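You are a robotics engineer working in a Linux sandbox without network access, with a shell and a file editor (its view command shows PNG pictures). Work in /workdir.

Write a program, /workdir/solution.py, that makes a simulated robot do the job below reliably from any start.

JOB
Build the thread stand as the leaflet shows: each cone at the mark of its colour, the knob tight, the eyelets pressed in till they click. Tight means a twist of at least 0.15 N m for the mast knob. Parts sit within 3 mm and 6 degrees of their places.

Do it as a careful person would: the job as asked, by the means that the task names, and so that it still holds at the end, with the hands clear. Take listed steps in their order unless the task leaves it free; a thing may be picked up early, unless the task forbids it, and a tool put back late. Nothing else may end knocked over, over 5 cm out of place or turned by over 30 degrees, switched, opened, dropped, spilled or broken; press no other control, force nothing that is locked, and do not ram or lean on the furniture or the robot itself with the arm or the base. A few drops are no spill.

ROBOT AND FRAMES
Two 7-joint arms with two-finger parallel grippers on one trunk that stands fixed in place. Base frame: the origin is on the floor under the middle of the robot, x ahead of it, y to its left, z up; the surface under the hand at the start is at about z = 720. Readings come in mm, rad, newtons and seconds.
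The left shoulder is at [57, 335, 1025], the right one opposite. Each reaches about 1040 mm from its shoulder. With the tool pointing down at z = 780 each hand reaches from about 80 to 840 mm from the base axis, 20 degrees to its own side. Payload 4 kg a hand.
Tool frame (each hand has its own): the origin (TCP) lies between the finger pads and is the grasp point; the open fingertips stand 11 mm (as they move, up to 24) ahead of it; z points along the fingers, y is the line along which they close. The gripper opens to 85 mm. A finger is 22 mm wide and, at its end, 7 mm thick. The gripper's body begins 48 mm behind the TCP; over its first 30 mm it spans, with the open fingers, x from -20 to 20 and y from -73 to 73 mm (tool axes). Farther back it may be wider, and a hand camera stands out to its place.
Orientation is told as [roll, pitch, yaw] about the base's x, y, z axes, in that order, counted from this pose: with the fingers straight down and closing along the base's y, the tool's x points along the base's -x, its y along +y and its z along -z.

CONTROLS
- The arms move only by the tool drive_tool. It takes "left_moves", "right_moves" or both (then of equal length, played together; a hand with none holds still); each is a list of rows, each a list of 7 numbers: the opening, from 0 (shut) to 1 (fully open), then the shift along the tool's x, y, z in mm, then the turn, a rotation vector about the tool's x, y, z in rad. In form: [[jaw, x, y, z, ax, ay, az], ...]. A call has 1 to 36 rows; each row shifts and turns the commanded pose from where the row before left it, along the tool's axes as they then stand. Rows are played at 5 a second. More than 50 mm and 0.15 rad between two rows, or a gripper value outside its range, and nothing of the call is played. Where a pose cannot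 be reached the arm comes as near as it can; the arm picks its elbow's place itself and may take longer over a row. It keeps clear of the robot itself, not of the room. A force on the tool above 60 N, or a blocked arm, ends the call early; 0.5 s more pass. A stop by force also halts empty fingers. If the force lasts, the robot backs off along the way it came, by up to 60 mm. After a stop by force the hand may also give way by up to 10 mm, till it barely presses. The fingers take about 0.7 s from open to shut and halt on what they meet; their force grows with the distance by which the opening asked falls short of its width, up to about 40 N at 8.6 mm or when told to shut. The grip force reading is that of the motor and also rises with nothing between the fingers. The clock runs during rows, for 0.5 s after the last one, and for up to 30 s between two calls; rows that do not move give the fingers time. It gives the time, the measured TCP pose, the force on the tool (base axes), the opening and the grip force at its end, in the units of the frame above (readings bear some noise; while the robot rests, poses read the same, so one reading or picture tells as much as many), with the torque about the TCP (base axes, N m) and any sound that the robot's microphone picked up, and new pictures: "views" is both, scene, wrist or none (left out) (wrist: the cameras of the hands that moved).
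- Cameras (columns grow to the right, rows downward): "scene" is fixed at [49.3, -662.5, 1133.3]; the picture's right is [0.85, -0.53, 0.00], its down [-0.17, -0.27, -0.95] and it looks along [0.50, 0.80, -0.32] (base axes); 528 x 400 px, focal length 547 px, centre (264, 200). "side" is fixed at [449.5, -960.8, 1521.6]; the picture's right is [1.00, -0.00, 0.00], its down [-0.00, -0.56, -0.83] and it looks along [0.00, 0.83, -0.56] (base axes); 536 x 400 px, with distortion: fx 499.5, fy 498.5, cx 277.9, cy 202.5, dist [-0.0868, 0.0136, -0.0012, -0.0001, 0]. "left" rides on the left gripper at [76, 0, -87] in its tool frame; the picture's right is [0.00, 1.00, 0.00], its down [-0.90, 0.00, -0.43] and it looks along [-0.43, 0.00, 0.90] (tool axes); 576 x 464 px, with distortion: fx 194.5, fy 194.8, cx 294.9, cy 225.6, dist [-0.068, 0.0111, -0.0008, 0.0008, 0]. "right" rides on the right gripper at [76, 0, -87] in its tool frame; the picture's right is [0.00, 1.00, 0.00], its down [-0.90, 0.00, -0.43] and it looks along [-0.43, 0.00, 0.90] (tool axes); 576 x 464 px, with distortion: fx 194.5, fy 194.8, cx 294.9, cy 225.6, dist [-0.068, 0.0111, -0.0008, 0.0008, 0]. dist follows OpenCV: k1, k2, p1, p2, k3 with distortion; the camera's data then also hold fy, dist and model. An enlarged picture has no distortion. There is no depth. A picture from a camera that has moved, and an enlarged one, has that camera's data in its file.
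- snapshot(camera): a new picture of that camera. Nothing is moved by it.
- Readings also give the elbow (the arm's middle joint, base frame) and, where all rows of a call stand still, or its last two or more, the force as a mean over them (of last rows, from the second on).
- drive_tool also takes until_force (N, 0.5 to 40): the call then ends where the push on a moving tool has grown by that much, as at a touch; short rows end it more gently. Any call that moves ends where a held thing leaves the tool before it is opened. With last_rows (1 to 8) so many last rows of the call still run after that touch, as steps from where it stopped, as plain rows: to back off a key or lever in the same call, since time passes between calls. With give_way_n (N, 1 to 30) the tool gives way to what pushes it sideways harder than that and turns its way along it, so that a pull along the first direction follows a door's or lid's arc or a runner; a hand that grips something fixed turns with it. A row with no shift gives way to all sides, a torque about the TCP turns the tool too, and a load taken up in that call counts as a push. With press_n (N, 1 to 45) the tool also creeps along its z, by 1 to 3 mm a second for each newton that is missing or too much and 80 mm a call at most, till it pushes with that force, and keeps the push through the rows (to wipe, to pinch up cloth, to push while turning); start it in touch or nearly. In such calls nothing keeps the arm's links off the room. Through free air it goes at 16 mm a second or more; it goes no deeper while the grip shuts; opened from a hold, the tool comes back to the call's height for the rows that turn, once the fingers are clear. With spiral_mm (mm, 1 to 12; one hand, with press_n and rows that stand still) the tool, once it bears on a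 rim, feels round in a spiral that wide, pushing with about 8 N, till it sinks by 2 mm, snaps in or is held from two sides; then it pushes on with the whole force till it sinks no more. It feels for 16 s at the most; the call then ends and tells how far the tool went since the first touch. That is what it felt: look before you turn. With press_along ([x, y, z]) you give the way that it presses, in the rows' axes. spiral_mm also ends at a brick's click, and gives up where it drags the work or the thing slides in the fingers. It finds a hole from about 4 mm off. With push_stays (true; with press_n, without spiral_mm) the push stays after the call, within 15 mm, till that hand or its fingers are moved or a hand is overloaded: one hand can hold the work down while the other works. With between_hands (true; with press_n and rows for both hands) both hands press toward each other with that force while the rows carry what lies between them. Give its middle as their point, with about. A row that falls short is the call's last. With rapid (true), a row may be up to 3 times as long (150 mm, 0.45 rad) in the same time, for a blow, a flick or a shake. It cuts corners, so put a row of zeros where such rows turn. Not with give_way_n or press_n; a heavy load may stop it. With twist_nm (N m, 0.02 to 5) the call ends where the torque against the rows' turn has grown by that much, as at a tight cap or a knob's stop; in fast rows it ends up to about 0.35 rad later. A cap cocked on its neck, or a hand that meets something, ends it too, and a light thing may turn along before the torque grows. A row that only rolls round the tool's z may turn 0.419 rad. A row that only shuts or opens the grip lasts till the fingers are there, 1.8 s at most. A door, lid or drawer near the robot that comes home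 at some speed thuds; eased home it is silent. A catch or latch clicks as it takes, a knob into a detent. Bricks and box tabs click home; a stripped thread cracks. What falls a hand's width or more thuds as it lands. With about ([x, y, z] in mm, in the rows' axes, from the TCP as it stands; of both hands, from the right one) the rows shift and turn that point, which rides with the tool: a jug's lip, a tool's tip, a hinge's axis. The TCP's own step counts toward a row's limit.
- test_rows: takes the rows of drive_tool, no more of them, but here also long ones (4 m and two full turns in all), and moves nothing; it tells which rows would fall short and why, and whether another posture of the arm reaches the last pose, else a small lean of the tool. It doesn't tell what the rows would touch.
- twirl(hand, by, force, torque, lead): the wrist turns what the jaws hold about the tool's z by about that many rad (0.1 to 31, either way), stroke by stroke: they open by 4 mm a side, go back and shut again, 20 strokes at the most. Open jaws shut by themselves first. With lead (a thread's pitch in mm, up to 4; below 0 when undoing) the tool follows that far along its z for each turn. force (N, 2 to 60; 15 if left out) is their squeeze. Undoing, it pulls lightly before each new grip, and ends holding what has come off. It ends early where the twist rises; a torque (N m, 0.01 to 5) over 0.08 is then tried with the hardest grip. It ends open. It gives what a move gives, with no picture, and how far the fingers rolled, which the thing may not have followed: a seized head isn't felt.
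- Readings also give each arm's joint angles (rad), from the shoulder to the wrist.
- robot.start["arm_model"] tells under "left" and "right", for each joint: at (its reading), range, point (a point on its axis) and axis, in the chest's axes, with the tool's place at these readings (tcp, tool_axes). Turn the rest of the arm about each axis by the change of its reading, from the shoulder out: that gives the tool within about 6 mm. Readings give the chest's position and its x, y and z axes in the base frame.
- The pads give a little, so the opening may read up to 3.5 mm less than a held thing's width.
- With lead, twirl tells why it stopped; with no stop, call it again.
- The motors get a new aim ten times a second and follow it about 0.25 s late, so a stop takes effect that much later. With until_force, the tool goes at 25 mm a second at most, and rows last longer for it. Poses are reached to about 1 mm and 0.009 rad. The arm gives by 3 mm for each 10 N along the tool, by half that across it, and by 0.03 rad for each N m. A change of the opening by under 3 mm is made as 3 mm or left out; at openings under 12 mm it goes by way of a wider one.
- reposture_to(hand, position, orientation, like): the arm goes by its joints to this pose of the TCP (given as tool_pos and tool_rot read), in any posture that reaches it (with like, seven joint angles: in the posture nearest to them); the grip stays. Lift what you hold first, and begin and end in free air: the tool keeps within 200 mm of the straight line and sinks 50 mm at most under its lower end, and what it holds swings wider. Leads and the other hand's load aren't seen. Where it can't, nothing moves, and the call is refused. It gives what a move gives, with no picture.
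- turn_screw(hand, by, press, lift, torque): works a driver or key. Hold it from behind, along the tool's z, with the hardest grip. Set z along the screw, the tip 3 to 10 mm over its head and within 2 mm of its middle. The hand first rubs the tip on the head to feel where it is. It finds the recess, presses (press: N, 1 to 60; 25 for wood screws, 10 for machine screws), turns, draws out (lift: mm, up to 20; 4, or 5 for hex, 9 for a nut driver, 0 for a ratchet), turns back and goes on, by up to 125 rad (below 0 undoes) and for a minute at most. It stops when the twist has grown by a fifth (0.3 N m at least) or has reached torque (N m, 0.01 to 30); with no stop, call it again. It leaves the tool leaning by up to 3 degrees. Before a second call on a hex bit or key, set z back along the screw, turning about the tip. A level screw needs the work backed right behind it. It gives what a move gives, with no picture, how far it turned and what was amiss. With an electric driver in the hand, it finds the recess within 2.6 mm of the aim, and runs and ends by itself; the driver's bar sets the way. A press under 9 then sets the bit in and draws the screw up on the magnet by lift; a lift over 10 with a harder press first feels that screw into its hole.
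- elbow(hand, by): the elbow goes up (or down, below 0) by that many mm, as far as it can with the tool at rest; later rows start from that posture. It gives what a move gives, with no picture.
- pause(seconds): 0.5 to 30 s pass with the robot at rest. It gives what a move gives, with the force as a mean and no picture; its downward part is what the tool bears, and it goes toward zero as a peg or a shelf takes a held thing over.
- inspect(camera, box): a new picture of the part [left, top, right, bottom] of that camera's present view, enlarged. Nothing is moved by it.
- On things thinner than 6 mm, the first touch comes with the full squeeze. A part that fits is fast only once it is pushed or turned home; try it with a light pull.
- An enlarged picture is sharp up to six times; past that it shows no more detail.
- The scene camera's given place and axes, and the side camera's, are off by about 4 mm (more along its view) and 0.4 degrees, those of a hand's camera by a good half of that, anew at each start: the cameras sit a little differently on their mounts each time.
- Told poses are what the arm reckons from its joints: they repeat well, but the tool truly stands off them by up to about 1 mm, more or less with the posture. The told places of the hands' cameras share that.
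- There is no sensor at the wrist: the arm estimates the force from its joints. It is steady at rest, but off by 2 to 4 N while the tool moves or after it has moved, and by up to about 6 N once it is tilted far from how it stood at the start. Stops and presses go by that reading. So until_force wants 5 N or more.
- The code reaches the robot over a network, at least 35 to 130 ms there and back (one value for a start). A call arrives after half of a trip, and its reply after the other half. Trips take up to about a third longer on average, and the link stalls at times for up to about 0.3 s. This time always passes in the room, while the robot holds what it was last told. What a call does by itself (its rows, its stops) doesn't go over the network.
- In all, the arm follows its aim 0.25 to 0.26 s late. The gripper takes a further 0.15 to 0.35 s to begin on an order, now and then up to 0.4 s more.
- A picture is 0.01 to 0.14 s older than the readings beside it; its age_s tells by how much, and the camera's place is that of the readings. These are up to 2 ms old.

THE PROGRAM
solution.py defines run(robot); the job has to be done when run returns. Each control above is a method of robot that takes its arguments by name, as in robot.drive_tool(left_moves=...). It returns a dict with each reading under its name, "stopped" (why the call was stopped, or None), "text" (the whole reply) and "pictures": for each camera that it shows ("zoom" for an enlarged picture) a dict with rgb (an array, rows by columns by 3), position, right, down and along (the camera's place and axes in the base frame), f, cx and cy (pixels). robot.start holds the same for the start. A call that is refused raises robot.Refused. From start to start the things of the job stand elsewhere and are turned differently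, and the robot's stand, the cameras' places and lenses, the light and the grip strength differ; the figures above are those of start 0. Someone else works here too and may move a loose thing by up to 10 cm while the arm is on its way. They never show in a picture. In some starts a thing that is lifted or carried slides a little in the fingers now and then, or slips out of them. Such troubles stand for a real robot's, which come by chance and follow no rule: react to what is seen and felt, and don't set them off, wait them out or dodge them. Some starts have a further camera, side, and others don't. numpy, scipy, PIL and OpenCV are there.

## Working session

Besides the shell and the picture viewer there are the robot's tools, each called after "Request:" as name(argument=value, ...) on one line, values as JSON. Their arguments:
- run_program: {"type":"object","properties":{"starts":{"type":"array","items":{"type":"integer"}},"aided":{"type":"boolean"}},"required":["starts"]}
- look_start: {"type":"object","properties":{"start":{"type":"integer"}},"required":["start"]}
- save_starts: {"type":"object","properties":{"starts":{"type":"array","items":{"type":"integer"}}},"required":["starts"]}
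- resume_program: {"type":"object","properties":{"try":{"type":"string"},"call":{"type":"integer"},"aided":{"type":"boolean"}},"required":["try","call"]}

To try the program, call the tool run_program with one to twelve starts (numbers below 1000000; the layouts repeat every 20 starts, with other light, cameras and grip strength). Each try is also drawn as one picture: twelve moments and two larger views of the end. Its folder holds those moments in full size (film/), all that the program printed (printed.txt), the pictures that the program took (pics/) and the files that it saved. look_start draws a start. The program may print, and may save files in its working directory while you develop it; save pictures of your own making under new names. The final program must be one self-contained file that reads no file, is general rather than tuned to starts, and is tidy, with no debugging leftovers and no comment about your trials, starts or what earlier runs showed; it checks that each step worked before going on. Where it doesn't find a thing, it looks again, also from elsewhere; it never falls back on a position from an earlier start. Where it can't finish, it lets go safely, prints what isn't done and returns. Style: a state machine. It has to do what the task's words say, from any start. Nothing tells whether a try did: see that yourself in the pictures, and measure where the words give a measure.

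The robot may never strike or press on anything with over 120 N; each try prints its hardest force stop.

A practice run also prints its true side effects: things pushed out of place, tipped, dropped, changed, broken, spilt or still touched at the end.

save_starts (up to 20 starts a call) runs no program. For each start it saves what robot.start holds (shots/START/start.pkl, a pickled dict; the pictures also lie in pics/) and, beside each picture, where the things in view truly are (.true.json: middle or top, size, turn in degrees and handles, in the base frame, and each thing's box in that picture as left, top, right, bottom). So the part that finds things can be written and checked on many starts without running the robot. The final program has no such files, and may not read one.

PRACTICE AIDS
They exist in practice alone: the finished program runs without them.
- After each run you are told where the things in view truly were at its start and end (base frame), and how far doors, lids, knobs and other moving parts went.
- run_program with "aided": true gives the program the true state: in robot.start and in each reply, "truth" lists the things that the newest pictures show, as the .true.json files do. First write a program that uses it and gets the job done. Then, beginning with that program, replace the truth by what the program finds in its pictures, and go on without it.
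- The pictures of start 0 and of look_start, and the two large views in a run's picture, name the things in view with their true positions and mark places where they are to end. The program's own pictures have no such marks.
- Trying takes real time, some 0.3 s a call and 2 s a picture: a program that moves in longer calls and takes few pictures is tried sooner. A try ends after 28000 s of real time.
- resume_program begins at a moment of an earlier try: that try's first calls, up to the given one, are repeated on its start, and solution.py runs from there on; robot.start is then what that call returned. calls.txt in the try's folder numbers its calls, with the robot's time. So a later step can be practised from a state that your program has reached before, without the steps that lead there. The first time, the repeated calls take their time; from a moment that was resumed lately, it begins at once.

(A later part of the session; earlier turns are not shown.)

```bash
cd /workdir/dev; cat p3_vision.py p4_hand.py
```

```text
# ---------------------------------------------------------------- pictures and model fits

LENS_SPREAD = np.array([2.0, 2.0, 2.0, 0.004, 0.004, 0.004])


class Lens:
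    """A hand camera's told mount in the tool's axes, and how far its true pose is off that."""

    def __init__(self, mount):
        self.mount = mount
        self.error = Pose()


class View:
    """A picture from a hand's camera, with the camera's pose when it was taken."""

    def __init__(self, picture, lens):
        self.rgb = np.asarray(picture["rgb"], np.float32)
        axes = np.array([picture["right"], picture["down"], picture["along"]], float).T
        self.told = Pose(picture["position"], Rotation.from_matrix(axes).as_matrix())
        self.lens = lens
        self.f = np.array([picture["f"], picture.get("fy", picture["f"])], float)
        self.centre = np.array([picture["cx"], picture["cy"]], float)
        self.dist = picture.get("dist")
        self.size = np.array(self.rgb.shape[1::-1])
        self.hand_solids = []
        self._smooth = {}

    @property
    def camera(self):
        return self.told @ self.lens.error

    @property
    def tool(self):
        return self.told @ self.lens.mount.inverse()

    def project(self, points, camera=None):
        camera = camera or self.camera
        local = (np.asarray(points, float) - camera.p) @ camera.R
        flat = np.clip(local[..., :2] / np.maximum(local[..., 2:], 1.0), -4, 4)
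        if self.dist is not None:
            k1, k2, p1, p2 = self.dist[:4]
            x, y = flat[..., 0], flat[..., 1]
            r2 = x * x + y * y
            gain = 1 + k1 * r2 + k2 * r2 * r2
            flat = np.stack([x * gain + 2 * p1 * x * y + p2 * (r2 + 2 * x * x),
                             y * gain + 2 * p2 * x * y + p1 * (r2 + 2 * y * y)], -1)
        return flat * self.f + self.centre - 0.5

    def scale(self, point):
        """Pixels per mm at a point."""
        camera = self.camera
        return self.f[0] / max((point - camera.p) @ camera.R[:, 2], 20.0)

    def inside(self, pixels, margin=3):
        return np.all((pixels >= margin) & (pixels < self.size - 1 - margin), axis=-1)

    def read(self, pixels, blur=0.0):
        """The colours at a two-dimensional array of pixel places."""
        blur = round(blur * 2) / 2
        if blur not in self._smooth:
            self._smooth[blur] = cv2.GaussianBlur(self.rgb, (0, 0), blur) if blur else self.rgb
        return cv2.remap(self._smooth[blur], pixels.astype(np.float32), None, cv2.INTER_LINEAR,
                         borderMode=cv2.BORDER_REPLICATE)

    def shows(self, points, solids=()):
        """Which points are in the picture, and behind neither the hand nor the solids."""
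        eye = self.camera.p
        shown = self.inside(self.project(points))
        if shown.any():
            low, high = np.minimum(points.min(0), eye), np.maximum(points.max(0), eye)
            for solid in [*self.hand_solids, *solids]:
                if np.all(solid.low < high + 2) and np.all(solid.high > low - 2):
                    shown[shown] = ~solid.hides(eye, points[shown])
        return shown


class Edges:
    """Points along a model's outline as one view shows it, with their outward normals."""

    def __init__(self, view, model, pose, solids=()):
        self.view = view
        eye = pose.inverse()(view.camera.p)
        pieces = [p for p in model if p.solid or p.facing @ (eye - p.corners[0]) > 0]
        flat = [view.project(pose(p.corners)).astype(np.float32) for p in pieces]
        rings = [cv2.convexHull(f, clockwise=False, returnPoints=False)[:, 0] for f in flat]
        rows = [(np.zeros((0, 3)), np.zeros((0, 2)), np.zeros((0, 3)), np.zeros(0))]
        for piece, pixels, ring in zip(pieces, flat, rings):
            if not piece.weight or len(ring) < 3:
                continue
            following = np.roll(ring, -1)
            sides = (pixels[following] - pixels[ring]).astype(float)
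            length = np.linalg.norm(sides, axis=1) + 1e-9
            ends = np.cumsum(length)
            count = int(np.clip(ends[-1] / 4, 16, 140))
            along = (np.arange(count) + 0.5) * ends[-1] / count
            k = np.minimum(np.searchsorted(ends, along), len(ring) - 1)
            share = ((along - ends[k] + length[k]) / length[k])[:, None]
            points = piece.corners[ring[k]] * (1 - share) + piece.corners[following[k]] * share
            normals = sides[k][:, ::-1] * [1, -1] / length[k][:, None]
            outside = view.project(pose(points)) + normals * 0.7
            keep = np.ones(count, bool)
            for cover, corners, outline in zip(pieces, flat, rings):
                if cover is not piece and cover.solid and cover.layer >= piece.layer:
                    keep &= ~within(corners[outline], outside)
            rows.append((points[keep], normals[keep], np.tile(SHADES[piece.colour], (keep.sum(), 1)),
                         np.full(keep.sum(), piece.weight)))
        columns = [np.concatenate(column) for column in zip(*rows)]
        shown = view.shows(pose(columns[0]), solids)
        self.points, self.normals, self.shades, self.weights = (column[shown] for column in columns)
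        self.share = shown.mean() if len(shown) else 0.0

    def contrast(self, pixels, blur):
        """How clearly the expected edge shows at pixels (points x places x 2), and the colour step."""
        half = self.normals[:, None] * max(0.8, blur)
        inner, outer = self.view.read(pixels - half, blur), self.view.read(pixels + half, blur)
        change = inner - outer
        signed = np.any(self.shades != 0, axis=1)[:, None]
        step = np.where(signed, np.einsum("ijk,ik->ij", change, self.shades),
                        np.sqrt((change ** 2).mean(-1)))
        return step / ((inner + outer).mean(-1) / 2 + 40), step

    def seek(self, pose, reach):
        """Finds where the picture's edges lie, within reach (pixels) along each normal."""
        start = self.view.project(pose(self.points))
        blur = float(np.clip(reach / 5, 1.0, 3.0))
        offsets = np.linspace(-reach, reach, 2 * int(min(reach * 2, 20)) + 1)
        clear, step = self.contrast(start[:, None] + offsets[:, None] * self.normals[:, None], blur)
        middle = step[:, 1:-1]
        peak = (middle >= step[:, :-2]) & (middle > step[:, 2:])
        merit = np.sqrt(np.maximum(clear[:, 1:-1], 0)) * np.exp(-(offsets[1:-1] / reach) ** 2) * peak
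        best = merit.argmax(1) + 1
        row = np.arange(len(best))
        before, top, after = (step[row, best + k] for k in (-1, 0, 1))
        fine = np.clip(0.5 * (after - before) / np.maximum(2 * top - before - after, 1e-6), -1, 1)
        self.found = start + (offsets[best] + fine * (offsets[1] - offsets[0]))[:, None] * self.normals
        self.trust = np.clip((clear[row, best] - 0.01) / 0.05, 0, 1) * peak[row, best - 1]
        self.reach = np.full(len(best), reach)

    def misfit(self, pose):
        return ((self.view.project(pose(self.points)) - self.found) * self.normals).sum(1)


def within(polygon, pixels):
    """Which pixels lie in a convex polygon, as cv2.convexHull orders it."""
    sides = np.roll(polygon, -1, 0) - polygon
    away = pixels[:, None] - polygon
    return np.all(sides[:, 0] * away[..., 1] - sides[:, 1] * away[..., 0] >= 0, axis=1)


def slide_to_match(views, model, pose, radius, solids=(), axes=np.eye(3)[:2]):
    """The best match of the outline when it is slid along two axes: score and pose."""
    sets = [e for e in (Edges(v, model, pose, solids) for v in views) if len(e.points) >= 10]
    if not sets:
        return 0.0, pose
    scales = [e.view.scale(pose(e.points.mean(0))) for e in sets]
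    step = max(radius / 14, 1.0 / max(scales))
    line = np.arange(-np.ceil(radius / step), np.ceil(radius / step) + 1) * step
    shifts = np.stack(np.meshgrid(line, line), -1).reshape(-1, 2) @ axes
    score = 0.0
    for edges, scale in zip(sets, scales):
        pixels = edges.view.project(pose(edges.points)[:, None] + shifts)
        clear = edges.contrast(pixels, float(np.clip(step * scale * 0.7, 1, 4)))[0]
        score = score + edges.weights @ (np.tanh(clear / 0.12) * edges.view.inside(pixels))
    return float(score.max() / sum(e.weights.sum() for e in sets)), pose.moved(shifts[score.argmax()])


def leeway(shifts, turns, axes=np.eye(3), lever=np.zeros(3)):
    """The ways in which a pose may be off: shifts along and turns about axes (columns).

    lever leads from the point that it turns about to its origin.
    """
    rows = [np.r_[axis * size, 0, 0, 0] for axis, size in zip(axes.T, shifts) if size]
    rows += [np.r_[np.cross(axis, lever), axis] * size for axis, size in zip(axes.T, turns) if size]
    return np.array(rows)


def fit(views, model, pose, ways, reach=3.0, solids=(), lens=None):
    """Fits a model's pose, and the error of a lens if one is given, to the edges in the views.

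    Gives the pose and the share of the visible outline that the pictures bear out.
    """
    first, first_error = pose, lens and lens.error
    amount = np.zeros(len(ways) + (6 if lens else 0))

    def take(values):
        if lens:
            lens.error = first_error.nudged(values[-6:] * LENS_SPREAD)
        return first.nudged(values[:len(ways)] @ ways)

    def misfit(values):
        trial = take(values)
        return np.concatenate([e.misfit(trial) for e in sets])

    for span in np.geomspace(max(reach, 0.8), 0.8, 4).tolist() + [0.8]:
        sets = [e for e in (Edges(v, model, pose, solids) for v in views) if len(e.points) >= 8]
        if not sets:
            return first, 0.0
        for edges in sets:
            edges.seek(pose, max(span * edges.view.scale(pose(edges.points.mean(0))), 2.5))
        limit, trust, weight = (np.concatenate(c) for c in zip(*[(e.reach, e.trust, e.weights) for e in sets]))
        miss = misfit(amount)
        slope = np.array([(misfit(amount + d) - miss) / 0.01 for d in np.eye(len(amount)) * 0.01]).T
        for _ in range(4):
            share = 0.25 * weight * trust / (1 + (miss / (0.25 * limit)) ** 2) / np.maximum(limit / 4, 1) ** 2
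            normal = slope.T @ (slope * share[:, None]) + np.eye(len(amount))
            change = -np.linalg.solve(normal, slope.T @ (share * miss) + amount)
            amount, miss = amount + change, miss + slope @ change
        pose = take(amount)
    return pose, float(weight @ (trust * (np.abs(miss) < 0.5 * limit)) / weight.sum())

# ---------------------------------------------------------------- the hands

FULL_OPENING = 85.0
WRIST_LENGTH = 309.0
SHORTEST_ARM, LONGEST_ARM = 252.0, 728.0


def finger_length(opening):
    """How far the fingertips stand ahead of the TCP."""
    return float(np.interp(opening, (0, 12, 28, 40, 54, 70, 85), (24, 24.3, 23.5, 22.4, 20.2, 16.1, 11)))


@functools.lru_cache
def hand_shape(opening):
    """The pieces of the hand that its camera can see, and points all over it, in the tool's axes."""
    tip, gap = finger_length(opening), opening / 2
    knuckle = 66 + 8 * opening / FULL_OPENING

    def limb(side, *sections):
        return Piece([(a * x, side * y, z) for x, near, far, z in sections for a in (1, -1) for y in (near, far)])

    seen = [Piece(block(42, 70, -80, -48))]
    for side in (1, -1):
        seen += [limb(side, (11, gap, gap + 7.5, tip), (11, gap, gap + 7.5, tip - 38)),
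                 limb(side, (7, gap + 7, gap + 9, tip - 3), (9, gap + 5, gap + 15, tip - 38)),
                 limb(side, (15, gap + 2, gap + 28, tip - 37), (20, gap - 1, gap + 30, tip - 50), (20, 6, knuckle, -80))]
    rest = [drum((46, -142), (46, -78))[::4], drum((50, -355), (50, -142))[::4], block(44, 36, -122, -76, 80),
            block(30, 34, -128, -82, -52), block(60, 96, -182, -146, 56)]
    return seen, np.vstack([piece.skin(6.0) for piece in seen] + [Piece(c).skin(14.0) for c in rest])


class Arm:
    """The kinematics of one arm, from the robot's own description."""

    def __init__(self, model, chest, side):
        self.at = np.array(model["at"], float)
        self.axes = np.array(model["axis"], float) @ chest.R.T
        self.axes /= np.linalg.norm(self.axes, axis=1)[:, None]
        self.points = chest(model["point"])
        self.tool = chest @ Pose(model["tcp"], np.array(model["tool_axes"]).T)
        self.shoulder = vec(*self.points[0][:2], self.points[1][2])
        self.side = side

    def bearing(self, place):
        return float(np.arctan2(place[1] - self.shoulder[1], place[0] - self.shoulder[0]))

    def slack(self, tool):
        """How much farther the arm could stretch, or fold, than this pose needs."""
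        length = np.linalg.norm(tool((0, 0, -WRIST_LENGTH)) - self.shoulder)
        return min(LONGEST_ARM - length, length - SHORTEST_ARM)

    def headroom(self, tool):
        """How far the tool can rise from this pose."""
        wrist = tool((0, 0, -WRIST_LENGTH)) - self.shoulder
        return np.sqrt(max((LONGEST_ARM - 1) ** 2 - wrist[:2] @ wrist[:2], 0)) - wrist[2]

    def winding(self, tool):
        """The wrist's turn away from the end of its range, from 0 to a full turn."""
        return (self.side * (tool.yaw - self.bearing(tool.p))) % (2 * np.pi)

    def joints_for(self, tool):
        """Joint angles that reach a pose with the elbow up and a little outward."""
        angles = np.array([-self.side * self.bearing(tool.p), 0.7, -0.3, 1.3, 0, 1.2,
                           np.pi - self.winding(tool)])
        for _ in range(60):
            link, points, axes = Pose(), [], []
            for point, axis, change in zip(self.points, self.axes, angles - self.at):
                points.append(link(point))
                axes.append(link.R @ axis)
                swing = turn(axis * change)
                link = link @ Pose(point - swing @ point, swing)
            reached = link @ self.tool
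            miss = np.r_[tool.p - reached.p, 300 * turn_vector(tool.R @ reached.R.T)]
            slope = np.vstack([np.cross(axes, reached.p - points).T, 300 * np.array(axes).T])
            slope[:, 2] = 0
            step = np.linalg.solve(slope.T @ slope + 25 * np.eye(7), slope.T @ miss)
            angles += step / max(1, np.abs(step).max() / 0.3)
            angles[3] = max(angles[3], 0.1)
        angles[6] = np.clip(angles[6], -2.9, 2.9)
        return angles


class Hand:
    """One arm with its gripper and camera.

    aim is the pose that it was last told to take, load the thing in its fingers, and hold
    that thing's pose in the tool's axes.
    """

    def __init__(self, robot, name, readings):
        self.robot, self.name, self.side, self.readings = robot, name, SIDE[name], readings
        chest = Pose(readings["chest position"], np.array(readings["chest axes"]).T)
        self.arm = Arm(robot.start["arm_model"][name], chest, self.side)
        self.rest = Pose.tool((330, self.side * 420, 1060), self.side * deg(90))
        self.aim, self.bias = self.pose, Pose()
        self.jaw = float(np.clip(self.opening / FULL_OPENING, 0, 1))
        self.still = True
        self.load, self.hold, self.span = None, Pose(), 0.0
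        self.lens = Lens(Pose())
        self.wide = View(robot.snapshot(camera=name)["pictures"][name], self.lens)
        self.lens.mount = self.pose.inverse() @ self.wide.told

    def reading(self, what):
        return self.readings[f"{self.name}_{what}"]

    @property
    def pose(self):
        angles = self.reading("tool_rot")
        return Pose(self.reading("tool_pos"), Rotation.from_euler("xyz", angles).as_matrix() @ TOOL_DOWN)

    @property
    def seen(self):
        """The tool's pose among the things as its camera last placed them."""
        return self.pose @ self.bias

    @property
    def opening(self):
        return float(self.reading("width"))

    @property
    def force(self):
        return np.array(self.reading("force"), float)

    @property
    def torque(self):
        return np.array(self.reading("ft_torque"), float)

    @property
    def held(self):
        """The pose of the load."""
        return self.seen @ self.hold

    def note(self, reply):
        self.readings.update(reply)
        self.still = False
        return reply

    def pause(self, seconds=0.5):
        self.note(self.robot.pause(seconds=seconds))
        self.still = True
        self.mind_load()

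    def mind_load(self, stopped=None):
        if self.load and (self.opening < self.span - 6 or "left the tool" in (stopped or "")):
            self.load = None
            raise Dropped("the part left the fingers")

    def play(self, rows, **options):
        """Plays rows of shifts and turns; gives the reason if they were stopped."""
        for first in range(0, len(rows), 36):
            moves = [[self.jaw, *map(float, row)] for row in rows[first:first + 36]]
            reply = self.note(self.robot.drive_tool(**{f"{self.name}_moves": moves}, **options))
            if reply["stopped"]:
                return reply["stopped"]
        return None

    def follow(self, poses, step=45.0, **options):
        """Moves through poses in straight lines; gives the reason if it was stopped."""
        rows, here = [], self.aim
        for there in poses:
            swing, shift = turn_vector(here.R.T @ there.R), there.p - here.p
            most = 0.41 if np.abs(swing[:2]).max() + np.abs(shift @ here.R)[:2].max() < 1e-6 else 0.145
            count = int(max(1, np.ceil(np.linalg.norm(shift) / step), np.ceil(np.linalg.norm(swing) / most)))
            for k in range(count):
                axes = here.R @ turn(swing * k / count)
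                rows.append(np.r_[axes.T @ shift / count, swing / count].round(7))
            here = there
        stopped = self.play(rows, **options)
        self.aim = self.pose if stopped else here
        self.mind_load(stopped)
        return stopped

    def go(self, poses, step=45.0):
        """Moves through free air."""
        if self.follow(poses, step) or self.pose.distance(self.aim) > 10:
            self.aim = self.pose
            raise Trouble(f"the {self.name} hand did not get to its place")

    def shift(self, shift, step=45.0, **options):
        return self.follow([self.aim.moved(shift)], step, **options)

    def rise(self, height):
        self.shift(UP * np.clip(self.arm.headroom(self.aim) + 3, 0, height), 10.0)

    def settle(self, tool, point=(0, 0, 0), within=0.5):
        """Goes a short way to a pose and makes up for what a point of the tool then falls short."""
        for attempt in range(5):
            if not self.still:
                self.pause()
            if self.pose.distance(self.aim) > 3.5:
                self.aim = self.pose
            here = self.seen
            miss, swing = tool(point) - here(point), np.linalg.norm(turn_vector(here.R.T @ tool.R))
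            if np.linalg.norm(miss * (1, 1, 0.5)) < within + 0.08 * attempt and swing < 0.015:
                return
            afar = swing >= 0.015 or np.linalg.norm(miss) > 1.5
            self.go([self.aim @ here.inverse() @ tool if afar else self.aim.moved(0.7 * miss)], 15.0)
        self.pause()

    def open_to(self, opening):
        self.load = None
        self.jaw = float(np.clip(opening / FULL_OPENING, 0, 1))
        self.play([np.zeros(6)])

    def unwind(self, tool):
        """Goes to a pose by the joints, in the working posture."""
        angles = Rotation.from_matrix(tool.R @ TOOL_DOWN).as_euler("xyz")
        self.note(self.robot.reposture_to(hand=self.name, position=tool.p.tolist(), orientation=angles.tolist(),
                                          like=self.arm.joints_for(tool).tolist()))
        self.aim = tool

    def camera_over(self, place, height, yaw):
        """The upright tool pose, as near as the arm reaches, that has the camera over a place."""
        tool = Pose.tool(vec(place[0], place[1], height), yaw)
        tool = tool.moved(-(tool.R @ self.lens.mount.p) * (1, 1, 0))
        return tool.moved(heading(self.arm.bearing(tool.p)) * 1.2 * min(self.arm.slack(tool) - 5, 0))

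    def view(self, picture):
        view = View(picture, self.lens)
        view.hand_solids = solids_of(hand_shape(round(self.opening))[0], view.tool)
        self.bias = self.pose.inverse() @ view.tool
        return view

    def look(self, points=None, margin=8.0):
        """A picture: the whole view, or enlarged to hold the points and a margin (mm) round them."""
        if not self.still:
            self.pause()
        if points is None:
            return self.view(self.robot.snapshot(camera=self.name)["pictures"][self.name])
        camera = self.pose @ self.lens.mount @ self.lens.error
        around = np.asarray(points, float).reshape(-1, 1, 3) + margin * np.vstack([np.eye(3), -np.eye(3)])
        pixels = self.wide.project(around.reshape(-1, 3), camera)
        size = self.wide.size
        low, high = np.clip(pixels.min(0), 0, size), np.clip(pixels.max(0), 0, size)
        half = size * np.clip(((high - low) / size).max(), 1 / 6, 0.95) / 2
        middle = np.clip((low + high) / 2, half, size - half)
        box = [int(round(v)) for v in (*(middle - half), *(middle + half))]
        return self.view(self.robot.inspect(camera=self.name, box=box)["pictures"]["zoom"])
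```

```bash
cd /workdir/dev; cat p5_chart.py p6_scene.py p7_plan.py
```

```text
# ---------------------------------------------------------------- finding things

COLOURS = ("metal", "grey", "dark", "white", "red", "yellow", "blue", "green", "wood")
CELL = 3.0
BORDER = 150
FOUND = 0.55


def colour_masks(view):
    """For each of COLOURS, the pixels that have it, judged against the wood of the table."""
    level = np.log(cv2.GaussianBlur(view.rgb, (0, 0), 0.7) + 8)
    red, warm, light = level[..., 0] - level[..., 1], level[..., 1] - level[..., 2], level.mean(-1)
    wood = (red > 0.04) & (red < 0.36) & (warm > 0.16) & (warm < 0.5)
    if wood.sum() < 500:
        return [np.zeros_like(wood)] * len(COLOURS)
    red, warm = red - np.median(red[wood]), warm - np.median(warm[wood])
    weights = wood.astype(np.float32) + 1e-3
    light = light - cv2.GaussianBlur(light * weights, (0, 0), 14) / cv2.GaussianBlur(weights, (0, 0), 14)
    plain = (warm < -0.15) & (warm > -0.56) & (red > -0.42) & (red < 0.0)
    return (plain & (light > -0.75), plain & (light > -0.75) & (light < 0.2), (plain & (light < -0.35)) | (light < -0.9),
            plain & (light > 0.02), (red > 0.35) & (warm < 0), (warm > 0.4) & (np.abs(red) < 0.2),
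            (red < -0.36) & (warm < -0.56), (red < -0.5) & (warm > -0.3),
            (np.abs(red) < 0.2) & (warm > -0.15) & (warm < 0.3))


class Chart:
    """What several whole views show over a patch of the table, level by level."""

    def __init__(self, views, low, high):
        self.views, self.low = views, np.array(low[:2], float)
        axes = [np.arange(a, b, CELL) for a, b in zip(low[:2], high[:2])]
        self.grid = np.stack(np.meshgrid(*axes, [TABLE], indexing="ij"), -1)[:, :, 0]
        self.masks, self.levels = [], {}
        for view in views:
            free = np.ones(view.rgb.shape[:2], np.float32)
            for solid in view.hand_solids:
                cv2.fillConvexPoly(free, cv2.convexHull(view.project(solid.corners).astype(np.int32)), 0)
            free = cv2.erode(free, np.ones((7, 7)))
            self.masks.append([mask * free for mask in colour_masks(view)] + [free])

    def level(self, height):
        """For each colour, the share of the views that show it at each place at this height."""
        height = 5 * round(height / 5) if height < 50 else 10 * round(height / 10)
        if height not in self.levels:
            points, total = self.grid + UP * height, 0.0
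            for view, masks in zip(self.views, self.masks):
                rays = points - view.camera.p
                steep = (np.maximum(-rays[..., 2:], 0) / np.linalg.norm(rays, axis=-1, keepdims=True)) ** 4
                pixels = view.project(points).astype(np.float32)
                total = total + steep * np.dstack([cv2.remap(mask, pixels, None, cv2.INTER_LINEAR) for mask in masks])
            shares = np.moveaxis(total[..., :-1] / (total[..., -1:] + 0.01), -1, 0)
            self.levels[height] = dict(zip(COLOURS, np.pad(shares, ((0, 0), (BORDER, BORDER), (BORDER, BORDER))).astype(np.float32)))
        return self.levels[height]

    def mean(self, colour, points):
        """For each place of a model, the share of its points that have a colour."""
        rows, columns = self.grid.shape[:2]
        cells = np.round(points[:, :2] / CELL).astype(int) + BORDER
        return sum(self.level(z)[colour][i:i + rows, j:j + columns] for (i, j), z in zip(cells, points[:, 2])) / len(points)

    def guesses(self, kind, poses, count):
        """The likeliest places for a kind that rests in one of the poses: scores and poses."""
        scores = np.array([np.mean([self.mean(colour, inner) - 0.8 * self.mean(colour, outer)
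                                    for colour, inner, outer in probes(kind, pose)], axis=0) for pose in poses])
        best = ndimage.gaussian_filter(scores.max(0), 0.7)
        peaks = np.argwhere((best == ndimage.maximum_filter(best, 9)) & (best > 0.25))
        peaks = sorted(peaks, key=lambda cell: -best[tuple(cell)])[:count]
        return [(float(best[i, j]), poses[scores[:, i, j].argmax()].moved(self.grid[i, j])) for i, j in peaks]


def probes(kind, pose):
    """For each coloured piece, points that should have its colour and points that should not."""
    if kind.probes:
        return [(colour, pose(inner), pose(outer)) for colour, inner, outer in kind.probes]
    found, ways = [], circle(1, 0, count=10)
    for piece in kind.model:
        if piece.colour in COLOURS:
            corners = pose(piece.corners)
            middle = corners.mean(0)
            few = corners[np.linspace(0, len(corners) - 1, min(len(corners), 14)).astype(int)] - middle
            inner = middle + np.vstack([few * (0.7 if piece.solid else 0.5), few[::3] * 0.35])
            outer = [corners[(corners @ (ways + UP * rise).T).argmax(0)] + ways * 7 for rise in (-0.5, 0.5)]
            found.append((piece.colour, inner, np.vstack(outer)))
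    return found


def turns_of(kind, middle=0.0, span=np.pi, step=deg(6)):
    """Upright poses at the origin that differ for this kind."""
    if not kind.period:
        return [Pose()]
    span = min(span, kind.period / 2)
    step = step if kind.period > np.pi else deg(15)
    return [Pose.upright((0, 0, 0), middle + yaw) for yaw in np.arange(-span, span - 1e-6, step)]


def lies_of(kind):
    """All poses at the origin in which a part can come to rest and that differ for its kind."""
    poses = turns_of(kind)
    for rest in kind.rests[1:]:
        if kind.period > np.pi or rest.R[2, 0] > -1e-3:
            span = 0.1 if rest.tilt > 3.1 and not kind.period else np.pi if kind.reversible else 2 * np.pi
            poses += [Pose.upright((0, 0, 0), yaw) @ rest for yaw in np.arange(0, span, deg(10))]
    return poses


def on_table(kind, pose, size=4.0):
    """The ways in which a thing that rests on a level surface may be off."""
    spins = kind.period or abs(pose.R[2, 2]) < 0.95
    return leeway((size, size, 0), (0, 0, 0.1 if spins else 0), lever=pose.p - pose(kind.corners).mean(0))


class Thing:
    """A thing of some kind, where it was last seen. It moves with the thing that it sits on."""

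    def __init__(self, kind, pose, host=None):
        self.kind, self.host = kind, host
        self.pose = pose

    @property
    def pose(self):
        return self.host.pose @ self.seat if self.host else self.seat

    @pose.setter
    def pose(self, pose):
        self.seat = self.host.pose.inverse() @ pose if self.host else pose

    @property
    def points(self):
        return self.pose(self.kind.corners)

    def put(self, pose, host=None):
        self.host = host
        self.pose = pose

    def rides_on(self, other):
        return self.host is not None and (self.host is other or self.host.rides_on(other))

    def solids(self):
        return solids_of(self.kind.model, self.pose)


class Scene:
    """Everything that is known to stand on the table, and the places where parts have stood."""

    def __init__(self):
        self.things, self.homes = [], []
        self.base = self.rack = self.room = None

    def add(self, kind, pose, host=None):
        self.things.append(Thing(kind, pose, host))
        return self.things[-1]

    def solids(self, *without):
        return [solid for thing in self.things if thing not in without for solid in thing.solids()]

    def obstacles(self, *without):
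        return self.solids(*without) + (self.room.solids() if self.room else [])

    def has_room(self, kind, pose, others):
        """Whether a thing could be there: on the table or on another thing, and not inside one."""
        if self.room and abs(self.room.pose.inverse()(pose.p)[0]) > TABLE_DEPTH / 2:
            return False
        points = pose(kind.skin)
        low = points[points[:, 2] < points[:, 2].min() + 8]
        borne = low[:, 2].min() < TABLE + 2 or gap(others, low - UP * 4, 1.0) < 0
        return borne and gap(others, points, 1.0) > -5 and gap(others, low.mean(0, keepdims=True), 2.0) > 1

    def spot(self, chart, kind, poses, *without, tries=10):
        """Where the chart's pictures show things of a kind: merits and poses, the best first."""
        found, others = [], self.solids(*without)
        for score, guess in chart.guesses(kind, poses, 200):
            if len(found) < tries and self.has_room(kind, guess, others):
                views = [view for view in chart.views if view.scale(guess.p) > 0.3]
                pose, support = match(views, kind, guess, 6 + kind.height / 8, others)
                found.append((float(np.sqrt(score * support)), pose))
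        return sorted(found, key=lambda entry: -entry[0])

    def follow_up(self, chart, anchor):
        """Finds the base or the rack in a chart, with what it carries; tells whether it is there."""
        riders = [thing for thing in self.things if thing.rides_on(anchor)]
        kind = rack_with([(t.kind, t.seat.p) for t in riders]) if anchor is self.rack else anchor.kind
        found = self.spot(chart, kind, turns_of(kind, anchor.pose.yaw, deg(36)), anchor, *riders, tries=2)
        if not found or found[0][0] < FOUND:
            return False
        if anchor.pose.distance(found[0][1]) > 8:
            anchor.pose = found[0][1]
        return True

    def free_places(self, thing):
        """Places on the table with room for a part and the fingers round it, the nearest first."""
        others, reach = self.solids(thing), np.linalg.norm(thing.kind.corners[:, :2], axis=1).max()
        area = np.vstack([circle(radius, 6, count=24) for radius in np.linspace(0, reach + 20, 5)])
        places = [place for place in self.homes if gap(others, area + place, 1.0) > 0]
        return sorted(places, key=lambda place: np.linalg.norm(place - thing.pose.p))[:8]


def match(views, kind, guess, radius, solids):
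    """Fits a resting thing whose place is known within a radius, and its turn roughly."""
    yaws = (-4, 0, 4)
    if abs(guess.R[2, 2]) > 0.95:
        yaws = {0: [0], np.pi / 2: range(-45, 45, 15)}.get(kind.period, yaws)
    trials = [slide_to_match(views, kind.model, guess.nudged(np.r_[0, 0, 0, UP * deg(yaw)]), radius, solids)
              for yaw in yaws]
    best = max(trials, key=lambda trial: trial[0])[1]
    return fit(views, kind.model, best, on_table(kind, best), 4.0, solids)


def refit(views, kind, pose, ways, radius, solids):
    """Fits a thing where it should be; if the pictures do not bear that out, within a radius."""
    found = fit(views, kind.model, pose, ways, 4.0, solids)
    if found[1] < 0.7:
        slid = slide_to_match(views, kind.model, pose, radius, solids)[1]
        found = max(found, fit(views, kind.model, slid, ways, 4.0, solids), key=lambda entry: entry[1])
    return found


def shown(view, kind, pose, solids):
    """The share of a thing's outline that a view should show."""
    return Edges(view, kind.model, pose, solids).share


def gap(solids, points, limit):
    low, high = points.min(0) - limit, points.max(0) + limit
    return min([limit] + [s.gap(points, limit) for s in solids if np.all(s.low < high) and np.all(s.high > low)])


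# ---------------------------------------------------------------- grips and routes

CLEARANCE = 20.0
CRUISING_HEIGHT = 125.0
FINGER_ROOM = 13.0
STEEPEST = deg(62)


class Move:
    """How a part gets somewhere.

    grasp is the tool's pose in the part's axes, and seat the part's last pose in the axes of
    its host, or in the base frame if it is to rest on the table.
    """

    def __init__(self, hand, thing, grasp, seat, host=None, entry=0.0, gap=15.0):
        self.hand, self.thing, self.grasp = hand, thing, grasp
        self.seat, self.host, self.entry, self.gap = seat, host, entry, gap
        self.misses = 0
        self.gripped = self.seeming = None

    @property
    def target(self):
        return self.host.pose @ self.seat if self.host else self.seat

    @property
    def axis(self):
        return self.target.R[:, 2] if self.host else UP

    def over(self, height):
        """The tool's pose that has the held part at a height over its seat."""
        return self.target.moved(self.axis * height) @ self.hand.hold.inverse()

    @property
    def height(self):
        """How high over its seat the held part is."""
        return float((self.hand.held.p - self.target.p) @ self.axis)


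def grasp_from_above(kind, yaw, lean):
    """The tool's pose in the axes of an upright part, leaning about the line of closing."""
    pivot = finger_length(kind.width) - 6
    tips = Pose.tool((0, 0, kind.grip - pivot + 11 * abs(np.sin(lean))), yaw)
    return tips @ Pose(R=turn((0, lean, 0))) @ Pose((0, 0, -pivot))


def grasp_aslant(kind, yaw, lean, rests):
    """The grasp at a steep lean that covers most of the part and clears the table in two poses."""
    tip = finger_length(kind.width)
    band = np.linspace(kind.grip - tip, min(kind.height, kind.grip), 15)[:, None] * UP
    middle = Pose.tool(band.mean(0), yaw) @ Pose(R=turn((0, lean, 0)))
    best = (0.4, None)
    for depth, side in itertools.product(np.arange(-2.0, 13.0), np.arange(-8.0, 9.0, 2.0)):
        tool = middle @ Pose((side, 0, depth - tip))
        ends = tool([(-11, 0, tip), (11, 0, tip)])
        if all(rest(ends)[:, 2].min() > rest(kind.corners)[:, 2].min() + 0.7 for rest in rests):
            x, _, z = tool.inverse()(band).T
            merit = np.mean((np.abs(x) < 10) & (z < tip - 1)) + 0.01 * (depth - abs(side))
            best = max(best, (merit, tool), key=lambda entry: entry[0])
    return best[1]


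def clear_rise(kind, pose, tool):
    """How far the open hand has to rise from its grip to be over a part."""
    tip = finger_length(kind.width)
    return pose(kind.corners)[:, 2].max() - tool([(-11, 0, tip), (11, 0, tip)])[:, 2].min() + 5


def strain(hand, tool, rise, opening, solids):
    """How awkward it is to bring the open hand down to a pose from a height; inf if it cannot be done."""
    lean = np.pi - tool.tilt
    if lean > STEEPEST:
        return np.inf
    slack = min(hand.arm.slack(tool), hand.arm.slack(tool.raised(rise)))
    wind = np.degrees(np.pi - abs(np.pi - hand.arm.winding(tool)) - 1.3 * max(0, lean - deg(16)))
    if slack < 0 or wind < 14:
        return np.inf
    points = tool(hand_shape(round(opening))[1])
    low, high = points.min(0) - 14, points.max(0) + 14
    gaps = np.array([14] + [s.gap(points, 14) for s in solids if np.all(s.low < high) and np.all(s.high > low)])
    if gaps.min() < -0.5:
        return np.inf
    across = max(0, -hand.side * tool.p[1] - 100)
    return (max(0, 30 - slack) ** 2 / 30 + max(0, 40 - wind) ** 2 / 15 + ((14 - gaps) ** 2).sum() / 2
            + across / 3 + 2 * np.degrees(lean))


def best_grip(hands, kind, grasps, starts, ends, rise, solids):
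    """The easiest way to take a part from one of its starts to one of its ends.

    Gives the cost, the hand, the grasp and the numbers of the start and the end.
    """
    opening, best = kind.width + FINGER_ROOM, (np.inf, None, None, 0, 0)
    body, fingers = solids_of(kind.model, Pose()), hand_shape(round(opening))[1]
    for grasp in grasps:
        picks, puts = [start @ grasp for start in starts], [end @ grasp for end in ends]
        leaning = sum(2 * np.degrees(np.pi - max(tool.tilt for tool in tools)) for tools in (picks, puts))
        if leaning > best[0] or gap(body, grasp(fingers), 1.0) < 0:
            continue
        for hand in hands:
            first = np.array([strain(hand, tool, clear_rise(kind, start, tool) + 10, opening, solids)
                              for start, tool in zip(starts, picks)])
            if first.min() >= best[0]:
                continue
            last = np.array([strain(hand, tool, max(rise, clear_rise(kind, end, tool)), opening, solids)
                             + 8 * (1 - np.cos(tool.yaw)) for end, tool in zip(ends, puts)])
            turning = np.subtract.outer(*[[hand.arm.winding(tool) for tool in tools] for tools in (picks, puts)])
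            costs = first[:, None] + last + np.abs(turning)
            i, j = np.unravel_index(costs.argmin(), costs.shape)
            if costs[i, j] < best[0]:
                best = (costs[i, j], hand, grasp, i, j)
    return best


def route(hand, goal, solids):
    """Poses that lead from the hand's aim to a goal, up, across and down, clear of the solids."""
    arm, start = hand.arm, hand.aim
    points = hand_shape(round(hand.opening))[1]
    if hand.load:
        points = np.vstack([points, hand.hold(hand.load.kind.skin)])
    stride = 18.0 if hand.load else 28.0
    ends = [(pose.p[:2], gap(solids, pose(points), CLEARANCE)) for pose in (start, goal)]
    windings = [arm.winding(start), arm.winding(goal)]
    leans = [turn_vector(Pose.tool(p.p, p.yaw).R.T @ p.R) for p in (start, goal)]

    def pose_at(place, done):
        yaw = arm.bearing(place) + hand.side * (windings[0] + done * (windings[1] - windings[0]))
        pose = Pose.tool(place, yaw) @ Pose(R=turn(leans[0] + done * (leans[1] - leans[0])))
        return pose.raised(min(arm.headroom(pose), 0))

    def path(level, inward):
        a, b = vec(*start.p[:2], level), vec(*goal.p[:2], level)
        bends = [a, b] if inward is None else [vec(min(p[0], max(a[0], b[0]) - inward), *p[1:]) for p in (a, b)]
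        stops = [(start.p, 0), (a, 0), (bends[0], 0), (bends[1], 1), (b, 1), (goal.p, 1)]
        poses = []
        for (p, before), (q, after) in zip(stops, stops[1:]):
            swing = (after - before) * (abs(windings[1] - windings[0]) + np.linalg.norm(leans[1] - leans[0]))
            count = int(np.ceil(max(np.linalg.norm(q - p) / stride, swing / 0.1)))
            even = np.arange(1, count + 1) / max(count, 1)
            eased = even - 0.4 * np.sin(2 * np.pi * even) / (2 * np.pi)
            poses += [pose_at(p + (q - p) * t, before + (after - before) * t) for t in eased]
        return poses[:-1] + [goal]

    def clear(pose, widening):
        need = min([CLEARANCE] + [room + widening * np.linalg.norm(pose.p[:2] - end) for end, room in ends])
        return arm.slack(pose) > -1 and gap(solids, pose(points), CLEARANCE) >= need - 1.5

    lowest = max(start.p[2], goal.p[2])
    if np.linalg.norm((goal.p - start.p)[:2]) > 120:
        lowest = max(lowest, TABLE + CRUISING_HEIGHT + start.p[2] - start(points)[:, 2].min())
    choices = sorted(itertools.product(range(0, 330, 30), (None, 100, 200, 300)), key=lambda c: c[0] + 0.8 * (c[1] or 0))
    for widening, (rise, inward) in itertools.product((0.25, 0.0), choices):
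        poses = path(lowest + rise, inward)
        if all(clear(pose, widening) for pose in poses[:-1]):
            return poses
    raise Trouble(f"no clear way for the {hand.name} hand")
```

```bash
cd /workdir/dev; sed -n 1,330p p8_job.py
```

```text
# ---------------------------------------------------------------- the job

SEEN = 0.45
PLACE_TOLERANCE = 3.0
KNOB_TWIST = 0.3
EYELET_PUSHES = (24.0, 30.0, 36.0)
MOST_TROUBLES = 8


class Step:
    """One part of the leaflet: its kind, the step whose part it goes on, and its seat on that part.

    entry is the height over the seat at which it first meets its host, and gap how much
    higher it is held to be lined up. thing is the part once it is there.
    """

    def __init__(self, kind, host, seat, entry, gap=15.0):
        self.kind, self.host, self.seat, self.entry, self.gap = kind, host, seat, entry, gap
        self.thing, self.done, self.troubles = None, False, 0

    @property
    def target(self):
        return self.host.thing.pose @ self.seat


def leaflet_steps(base, colours, guide_arm):
    footing = Step(base.kind, None, Pose(), 0)
    footing.thing = base
    on_pad = PLATE + PAD_HEIGHT
    steps = [Step(PAD, footing, Pose((0, y, PLATE)), SPINDLE_TOP - PLATE) for y in ROWS]
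    steps += [Step(kind, footing, Pose((0, y, on_pad)), SPINDLE_TOP - on_pad)
              for kind, y in zip([HOLDER] * 3 + [CONES[colour] for colour in colours], ROWS * 2)]
    lower = Step(LOWER_MAST, footing, Pose((SOCKET_X, 0, PLATE)), SOCKET_TOP - PLATE, 25)
    coupler = Step(COUPLER, lower, Pose((0, 0, 89.5)), 30.5, 35)
    upper = Step(UPPER_MAST, coupler, Pose((0, 0, 34.3)), 29.7)
    arm = Step(guide_arm, upper, Pose((0, 0, 110)), 31.5, 12)
    # Until the knob is tight, the guide arm sags on the mast.
    knob = Step(KNOB, arm, Pose((0.3, 0, 20), turn((0, deg(1.5), 0))), 11.5, 12)
    return steps + [lower, coupler, upper, arm, knob] + [Step(EYELET, arm, Pose((-SOCKET_X, y, 0.8)), 9.2) for y in ROWS]


class Job:
    """The state machine. Each state is a method that does its piece of work and gives the next state."""

    def __init__(self, robot):
        readings = dict(robot.start)
        self.robot = robot
        self.hands = [Hand(robot, name, readings) for name in SIDE]
        self.scene = Scene()
        self.uncalibrated, self.overview = list(self.hands), []
        self.colours, self.steps = THREADS, []
        self.step = self.move = self.missing = None
        self.mistaken = []
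        self.troubles, self.reviews, self.verdict = 0, 0, None

    def run(self):
        state = self.wake
        while state:
            try:
                state = state()
            except (Trouble, self.robot.Refused) as trouble:
                state = self.after_trouble(trouble)
            except GiveUp as reason:
                state = self.give_up(reason)

    def after_trouble(self, trouble):
        tally = self.step or self
        tally.troubles += 1
        if self.verdict or tally.troubles > MOST_TROUBLES:
            return self.give_up(trouble)
        if isinstance(trouble, Dropped):
            self.move.thing.put(self.move.hand.held)
        return self.recover

    def give_up(self, reason):
        """Puts down what is held and clears the hands; if that fails too, it only reports."""
        if self.verdict:
            return self.report
        self.verdict = str(reason)
        return self.recover

    # -- getting to know the table

    def wake(self):
        for hand in self.hands:
            here = hand.pose.p
            hand.follow([Pose.tool((*here[:2], max(here[2], 1040)), 0), Pose.tool(hand.rest.p, 0)])
            hand.unwind(hand.rest)
        return self.find_base

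    def find_base(self):
        scene, views = self.scene, []
        scene.things.clear()
        for x, y in ((450, 60), (560, 120), (380, -60)):
            for hand in self.uncalibrated or self.hands:
                self.travel(hand, hand.camera_over(vec(x, hand.side * y), 1030, hand.side * deg(80)))
                views.append(hand.look())
                chart = Chart(views, (250, -350), (850, 350))
                for colours in itertools.permutations(THREADS):
                    kind = base_kind(colours)
                    for merit, pose in scene.spot(chart, kind, turns_of(kind, 0, deg(42)), tries=1):
                        if merit > FOUND:
                            self.colours, scene.base = colours, scene.add(kind, pose)
                            return self.calibrate if self.uncalibrated else self.survey
        raise Trouble("the base was not found")

    def calibrate(self):
        """Finds how one hand's camera truly sits, from four views of the base."""
        hand, base, views, mounts = self.uncalibrated[0], self.scene.base, [], []
        for yaw, height in ((110, 980), (200, 880), (110, 850), (20, 880)):
            self.travel(hand, Pose.tool(base.pose((-35, 0, height - TABLE)), hand.side * deg(yaw)))
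            views.append(hand.look(base.points))
            mounts.append((hand.pose.inverse() @ views[-1].told).p)
            if refit(views[-1:], base.kind, base.pose, on_table(base.kind, base.pose), 12, [])[1] < 0.3:
                raise Trouble("the base is not where it was")
        hand.lens.mount.p = (mounts[1] + mounts[3]) / 2
        pose, support = fit(views, base.kind.model, base.pose, on_table(base.kind, base.pose), 8.0, lens=hand.lens)
        if support < 0.55:
            hand.lens.error = Pose()
            raise Trouble("the views of the base do not agree")
        base.pose = pose
        self.uncalibrated.remove(hand)
        self.overview += self.look_round(hand)
        return self.calibrate if self.uncalibrated else self.survey

    def survey(self):
        """Finds the table's edges, the leaflet, the rack and the loose parts."""
        scene = self.scene
        views, self.overview = self.overview or [v for hand in self.hands for v in self.look_round(hand)], []
        chart = self.table_chart(views)
        scene.room = Thing(ROOM, likeliest(chart.guesses(ROOM, turns_of(ROOM, 0, deg(6), deg(1)), 1), ROOM))
        scene.add(LEAFLET, likeliest(chart.guesses(LEAFLET, turns_of(LEAFLET, 0, deg(9), deg(1.5)), 1), LEAFLET))
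        scene.rack = scene.add(RACK, likeliest(scene.spot(chart, rack_with(RACK_PLACES), turns_of(RACK), tries=4), RACK))
        for kind, place in RACK_PLACES:
            scene.add(kind, scene.rack.pose @ Pose(place), scene.rack)
        guide_arm = guide_arm_kind(self.colours)
        wanted = [guide_arm, *CONES.values(), PAD, PAD, PAD, HOLDER, HOLDER, HOLDER, KNOB, COUPLER]
        scene.homes = []
        for again in (False, True):
            if again and wanted:
                chart = self.table_chart([v for hand in self.hands for v in self.look_round(hand, 50.0)])
            for kind in dict.fromkeys(wanted):
                for merit, pose in scene.spot(chart, kind, turns_of(kind), tries=wanted.count(kind) + 3):
                    if merit > FOUND and kind in wanted and scene.has_room(kind, pose, scene.solids()):
                        scene.homes.append(vec(*scene.add(kind, pose).points.mean(0)[:2], TABLE))
                        wanted.remove(kind)
        if wanted:
            raise Trouble(f"the {wanted[0].name} was not found")
        self.steps = leaflet_steps(scene.base, self.colours, guide_arm)
        return self.choose

    # -- fetching one part

    def choose(self):
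        step = self.step = next((step for step in self.steps if not step.done), None)
        if step is None:
            return self.review
        kind, placed = step.kind, [s.thing for s in self.steps]
        things = [step.thing] if step.thing else [t for t in self.scene.things if t.kind is kind and t not in placed]
        for planner in (self.plan_to_seat, self.plan_to_table):
            cost, self.move, start = min(map(planner, things), key=lambda plan: plan[0])
            if cost < np.inf:
                self.move.thing.pose = start
                return self.approach
        self.move, self.missing = None, things[0]
        raise Trouble(f"the {kind.name} cannot be reached")

    def plan_to_seat(self, thing):
        step, kind = self.step, thing.kind
        starts = [thing.pose @ same for same in kind.symmetries if (thing.pose @ same).tilt < deg(25)]
        seats = [step.seat @ same for same in kind.symmetries if same.tilt < 1]
        yaws = (0, np.pi) if kind.period > np.pi else (0,)
        grasps = [grasp_from_above(kind, yaw, deg(lean)) for lean in (0, -8, 8, -16, 16, -24, 24) for yaw in yaws]
        if not starts:
            return np.inf, None, None
        host = step.host.thing
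        ends = [host.pose @ seat for seat in seats]
        cost, hand, grasp, i, j = best_grip(self.hands, kind, grasps, starts, ends, step.entry + step.gap,
                                            self.scene.obstacles(thing))
        if step.thing:
            i = int(np.argmin([start.distance(ends[j]) for start in starts]))
        return cost, Move(hand, thing, grasp, seats[j], host, step.entry, step.gap), starts[i]

    def plan_to_table(self, thing):
        """Stands a part up at a free place; one that is upside down is first laid on its side."""
        kind, best = thing.kind, (np.inf, None, None)
        if thing is self.step.thing:
            return best
        pose = thing.pose
        if not kind.period and 0.1 < pose.tilt < 3:
            pose = pose @ Pose.upright((0, 0, 0), np.arctan2(pose.R[2, 1], pose.R[2, 0]))
        starts = [pose @ same for same in kind.symmetries if abs((pose @ same).R[2, 1]) < 0.25]
        rests = [rest for rest in kind.rests if rest.tilt < 0.1 or rest.tilt < min(s.tilt for s in starts or [pose]) - 1]
        places, solids = self.scene.free_places(thing), self.scene.obstacles(thing)
        for rest, side in itertools.product(rests, {round(start.R[2, 0], 1): start for start in starts}.values()):
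            alike = [start for start in starts if np.linalg.norm(start.R[2] - side.R[2]) < 0.15]
            ends = [Pose.upright(place, yaw) @ rest for place in places for yaw in np.arange(0, 6.2, deg(30))]
            grasps = [grasp_aslant(kind, yaw, lean, (side, rest)) for yaw in (0, np.pi) for lean in deg(range(-165, 180, 15))
                      if all((p @ Pose.tool((0, 0, 0), yaw) @ Pose(R=turn((0, lean, 0)))).tilt > np.pi - STEEPEST
                             for p in (side, rest))]
            if ends:
                cost, hand, grasp, i, j = best_grip(self.hands, kind, filter(None, grasps), alike, ends, 15.0, solids)
                if cost < best[0]:
                    best = (cost, Move(hand, thing, grasp, ends[j]), alike[i])
        return best

    def approach(self):
        move, scene = self.move, self.scene
        hand, thing, kind = move.hand, move.thing, move.thing.kind
        tool = thing.pose @ move.grasp
        rise = min(clear_rise(kind, thing.pose, tool) + 17, hand.arm.headroom(tool))
        hand.open_to(kind.width + FINGER_ROOM)
        self.travel(hand, tool.raised(rise))
        view = hand.look(thing.points, 14)
        pose, support = refit([view], kind, thing.pose, on_table(kind, thing.pose), 12, scene.solids(thing))
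        if support < SEEN:
            self.mistaken.append(thing.pose)
            raise Trouble(f"the {kind.name} is not where it was")
        shift, thing.pose = np.linalg.norm(pose.p - thing.pose.p), pose
        self.missing = self.moved_neighbour(hand.look(), thing)
        if self.missing:
            return self.search
        if shift > 6:
            return self.choose
        return self.grip

    def moved_neighbour(self, view, thing):
        """A loose part near another that the view does not show at its place."""
        for other in self.scene.things:
            if other.host is None and other.kind.width and other is not thing and view.scale(other.pose.p) > 0.6:
                solids = self.scene.solids(other)
                if np.linalg.norm(other.pose.p - thing.pose.p) < 220 and shown(view, other.kind, other.pose, solids) > 0.7:
                    ways = on_table(other.kind, other.pose, 2.0)
                    if fit([view], other.kind.model, other.pose, ways, 4.0, solids)[1] < 0.3:
                        return other
        return None

    def grip(self):
        move = self.move
        hand, thing, kind = move.hand, move.thing, move.thing.kind
        tool = thing.pose @ move.grasp
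        way = [tool.raised(hand.seen.p[2] - tool.p[2]), tool.raised(3)]
        if hand.follow([pose @ hand.bias.inverse() for pose in way], 5.0, until_force=7):
            raise Trouble(f"the hand met something over the {kind.name}")
        hand.settle(tool, within=0.8)
        hand.open_to(kind.width - 12)
        hand.pause()
        if not -5 < hand.opening - kind.width < 4:
            raise Trouble(f"the {kind.name} is not in the fingers")
        view = hand.look(thing.points, 8)
        pose = fit([view], self.held_model(view.tool.inverse() @ thing.pose), thing.pose,
                   on_table(kind, thing.pose, 1.0), 3.0, self.scene.solids(thing))[0]
        hand.load, hand.span, hand.hold = thing, hand.opening, view.tool.inverse() @ pose
        move.gripped = hand.hold
        move.seeming = self.fit_in_hand(view, move.gripped, self.scene.solids(thing))
        if thing is self.step.thing:
            return self.fasten
        thing.put(pose)
        threaded = abs(self.scene.base.pose.inverse()(pose.p)[0]) < 10
        hand.rise(SPINDLE_TOP if threaded else 40.0)
        return self.carry

    def carry(self):
        move, hand = self.move, self.move.hand
        goal = move.over(move.entry + move.gap)
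        if move.host and move.host.kind is UPPER_MAST:
            # From straight above, the guide arm would hide the mast.
            goal = goal.moved(vec(0, 40 * hand.side))
        self.travel(hand, goal)
        return self.line_up

    def line_up(self):
        move, hand = self.move, self.move.hand
        for _ in range(3):
            self.check_hold()
            if move.host and not self.sight(move.host):
                chart = self.table_chart([hand.look()])
                if move.host is not self.scene.base or not self.scene.follow_up(chart, move.host):
                    raise Trouble(f"the {move.host.kind.name} is not where it was")
            goal = move.over(move.entry + move.gap)
            if hand.seen.distance(goal) < 6:
                break
            hand.settle(goal, hand.hold.p, 2.0)
        return self.insert

    def insert(self):
        move, hand, kind = self.move, self.move.hand, self.move.thing.kind
        if not hand.follow([move.over(move.entry + 3) @ hand.bias.inverse()], 5.0, until_force=7):
            hand.settle(move.over(move.entry + 3), hand.hold.p, 0.4 if move.host else 1.5)
        # A pad is let go just over the plate, where the palm is still clear of the spindle.
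        end = {PAD: 1.5, KNOB: THREAD_START - 2, EYELET: 0.5}.get(kind, -3.0) if move.host else -2.0
        hand.shift(move.axis * (end - move.height), 2.5 if move.host else 1.5, until_force=7)
        hand.pause()
        if not move.host:
            return self.let_go
        if kind is EYELET:
            self.sight(move.host)
        if move.height > max(end, 0) + 4:
            return self.try_again
        self.step.thing = move.thing
        move.thing.put(hand.held, move.host)
        return self.fasten

    def try_again(self):
        """The part stands on a rim: it is lined up anew, and the second time the hand feels for the hole."""
        move, hand = self.move, self.move.hand
        move.misses += 1
        if move.misses == 2 and move.host is self.scene.base and move.thing.kind is not PAD:
            hand.play([np.zeros(6)] * 2, press_n=8, spiral_mm=6, press_along=(-move.axis @ hand.aim.R).tolist())
            hand.aim = hand.pose
            hand.pause()
            if move.height < 4:
                self.step.thing = move.thing
                move.thing.put(hand.held, move.host)
                return self.fasten
        hand.shift(move.axis * (move.entry + move.gap - move.height), 8.0)
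        if move.misses > 3:
            raise Trouble(f"the {move.thing.kind.name} does not go in")
        return self.line_up

    def fasten(self):
        return {KNOB: self.screw, EYELET: self.press}.get(self.step.kind, self.let_go)

    def screw(self):
        """Runs the knob down stroke by stroke until it takes the twist."""
        move, hand = self.move, self.move.hand
        seat, grasp, height = move.target, hand.hold.inverse(), move.height
        angle = (seat.inverse() @ hand.held).yaw
```

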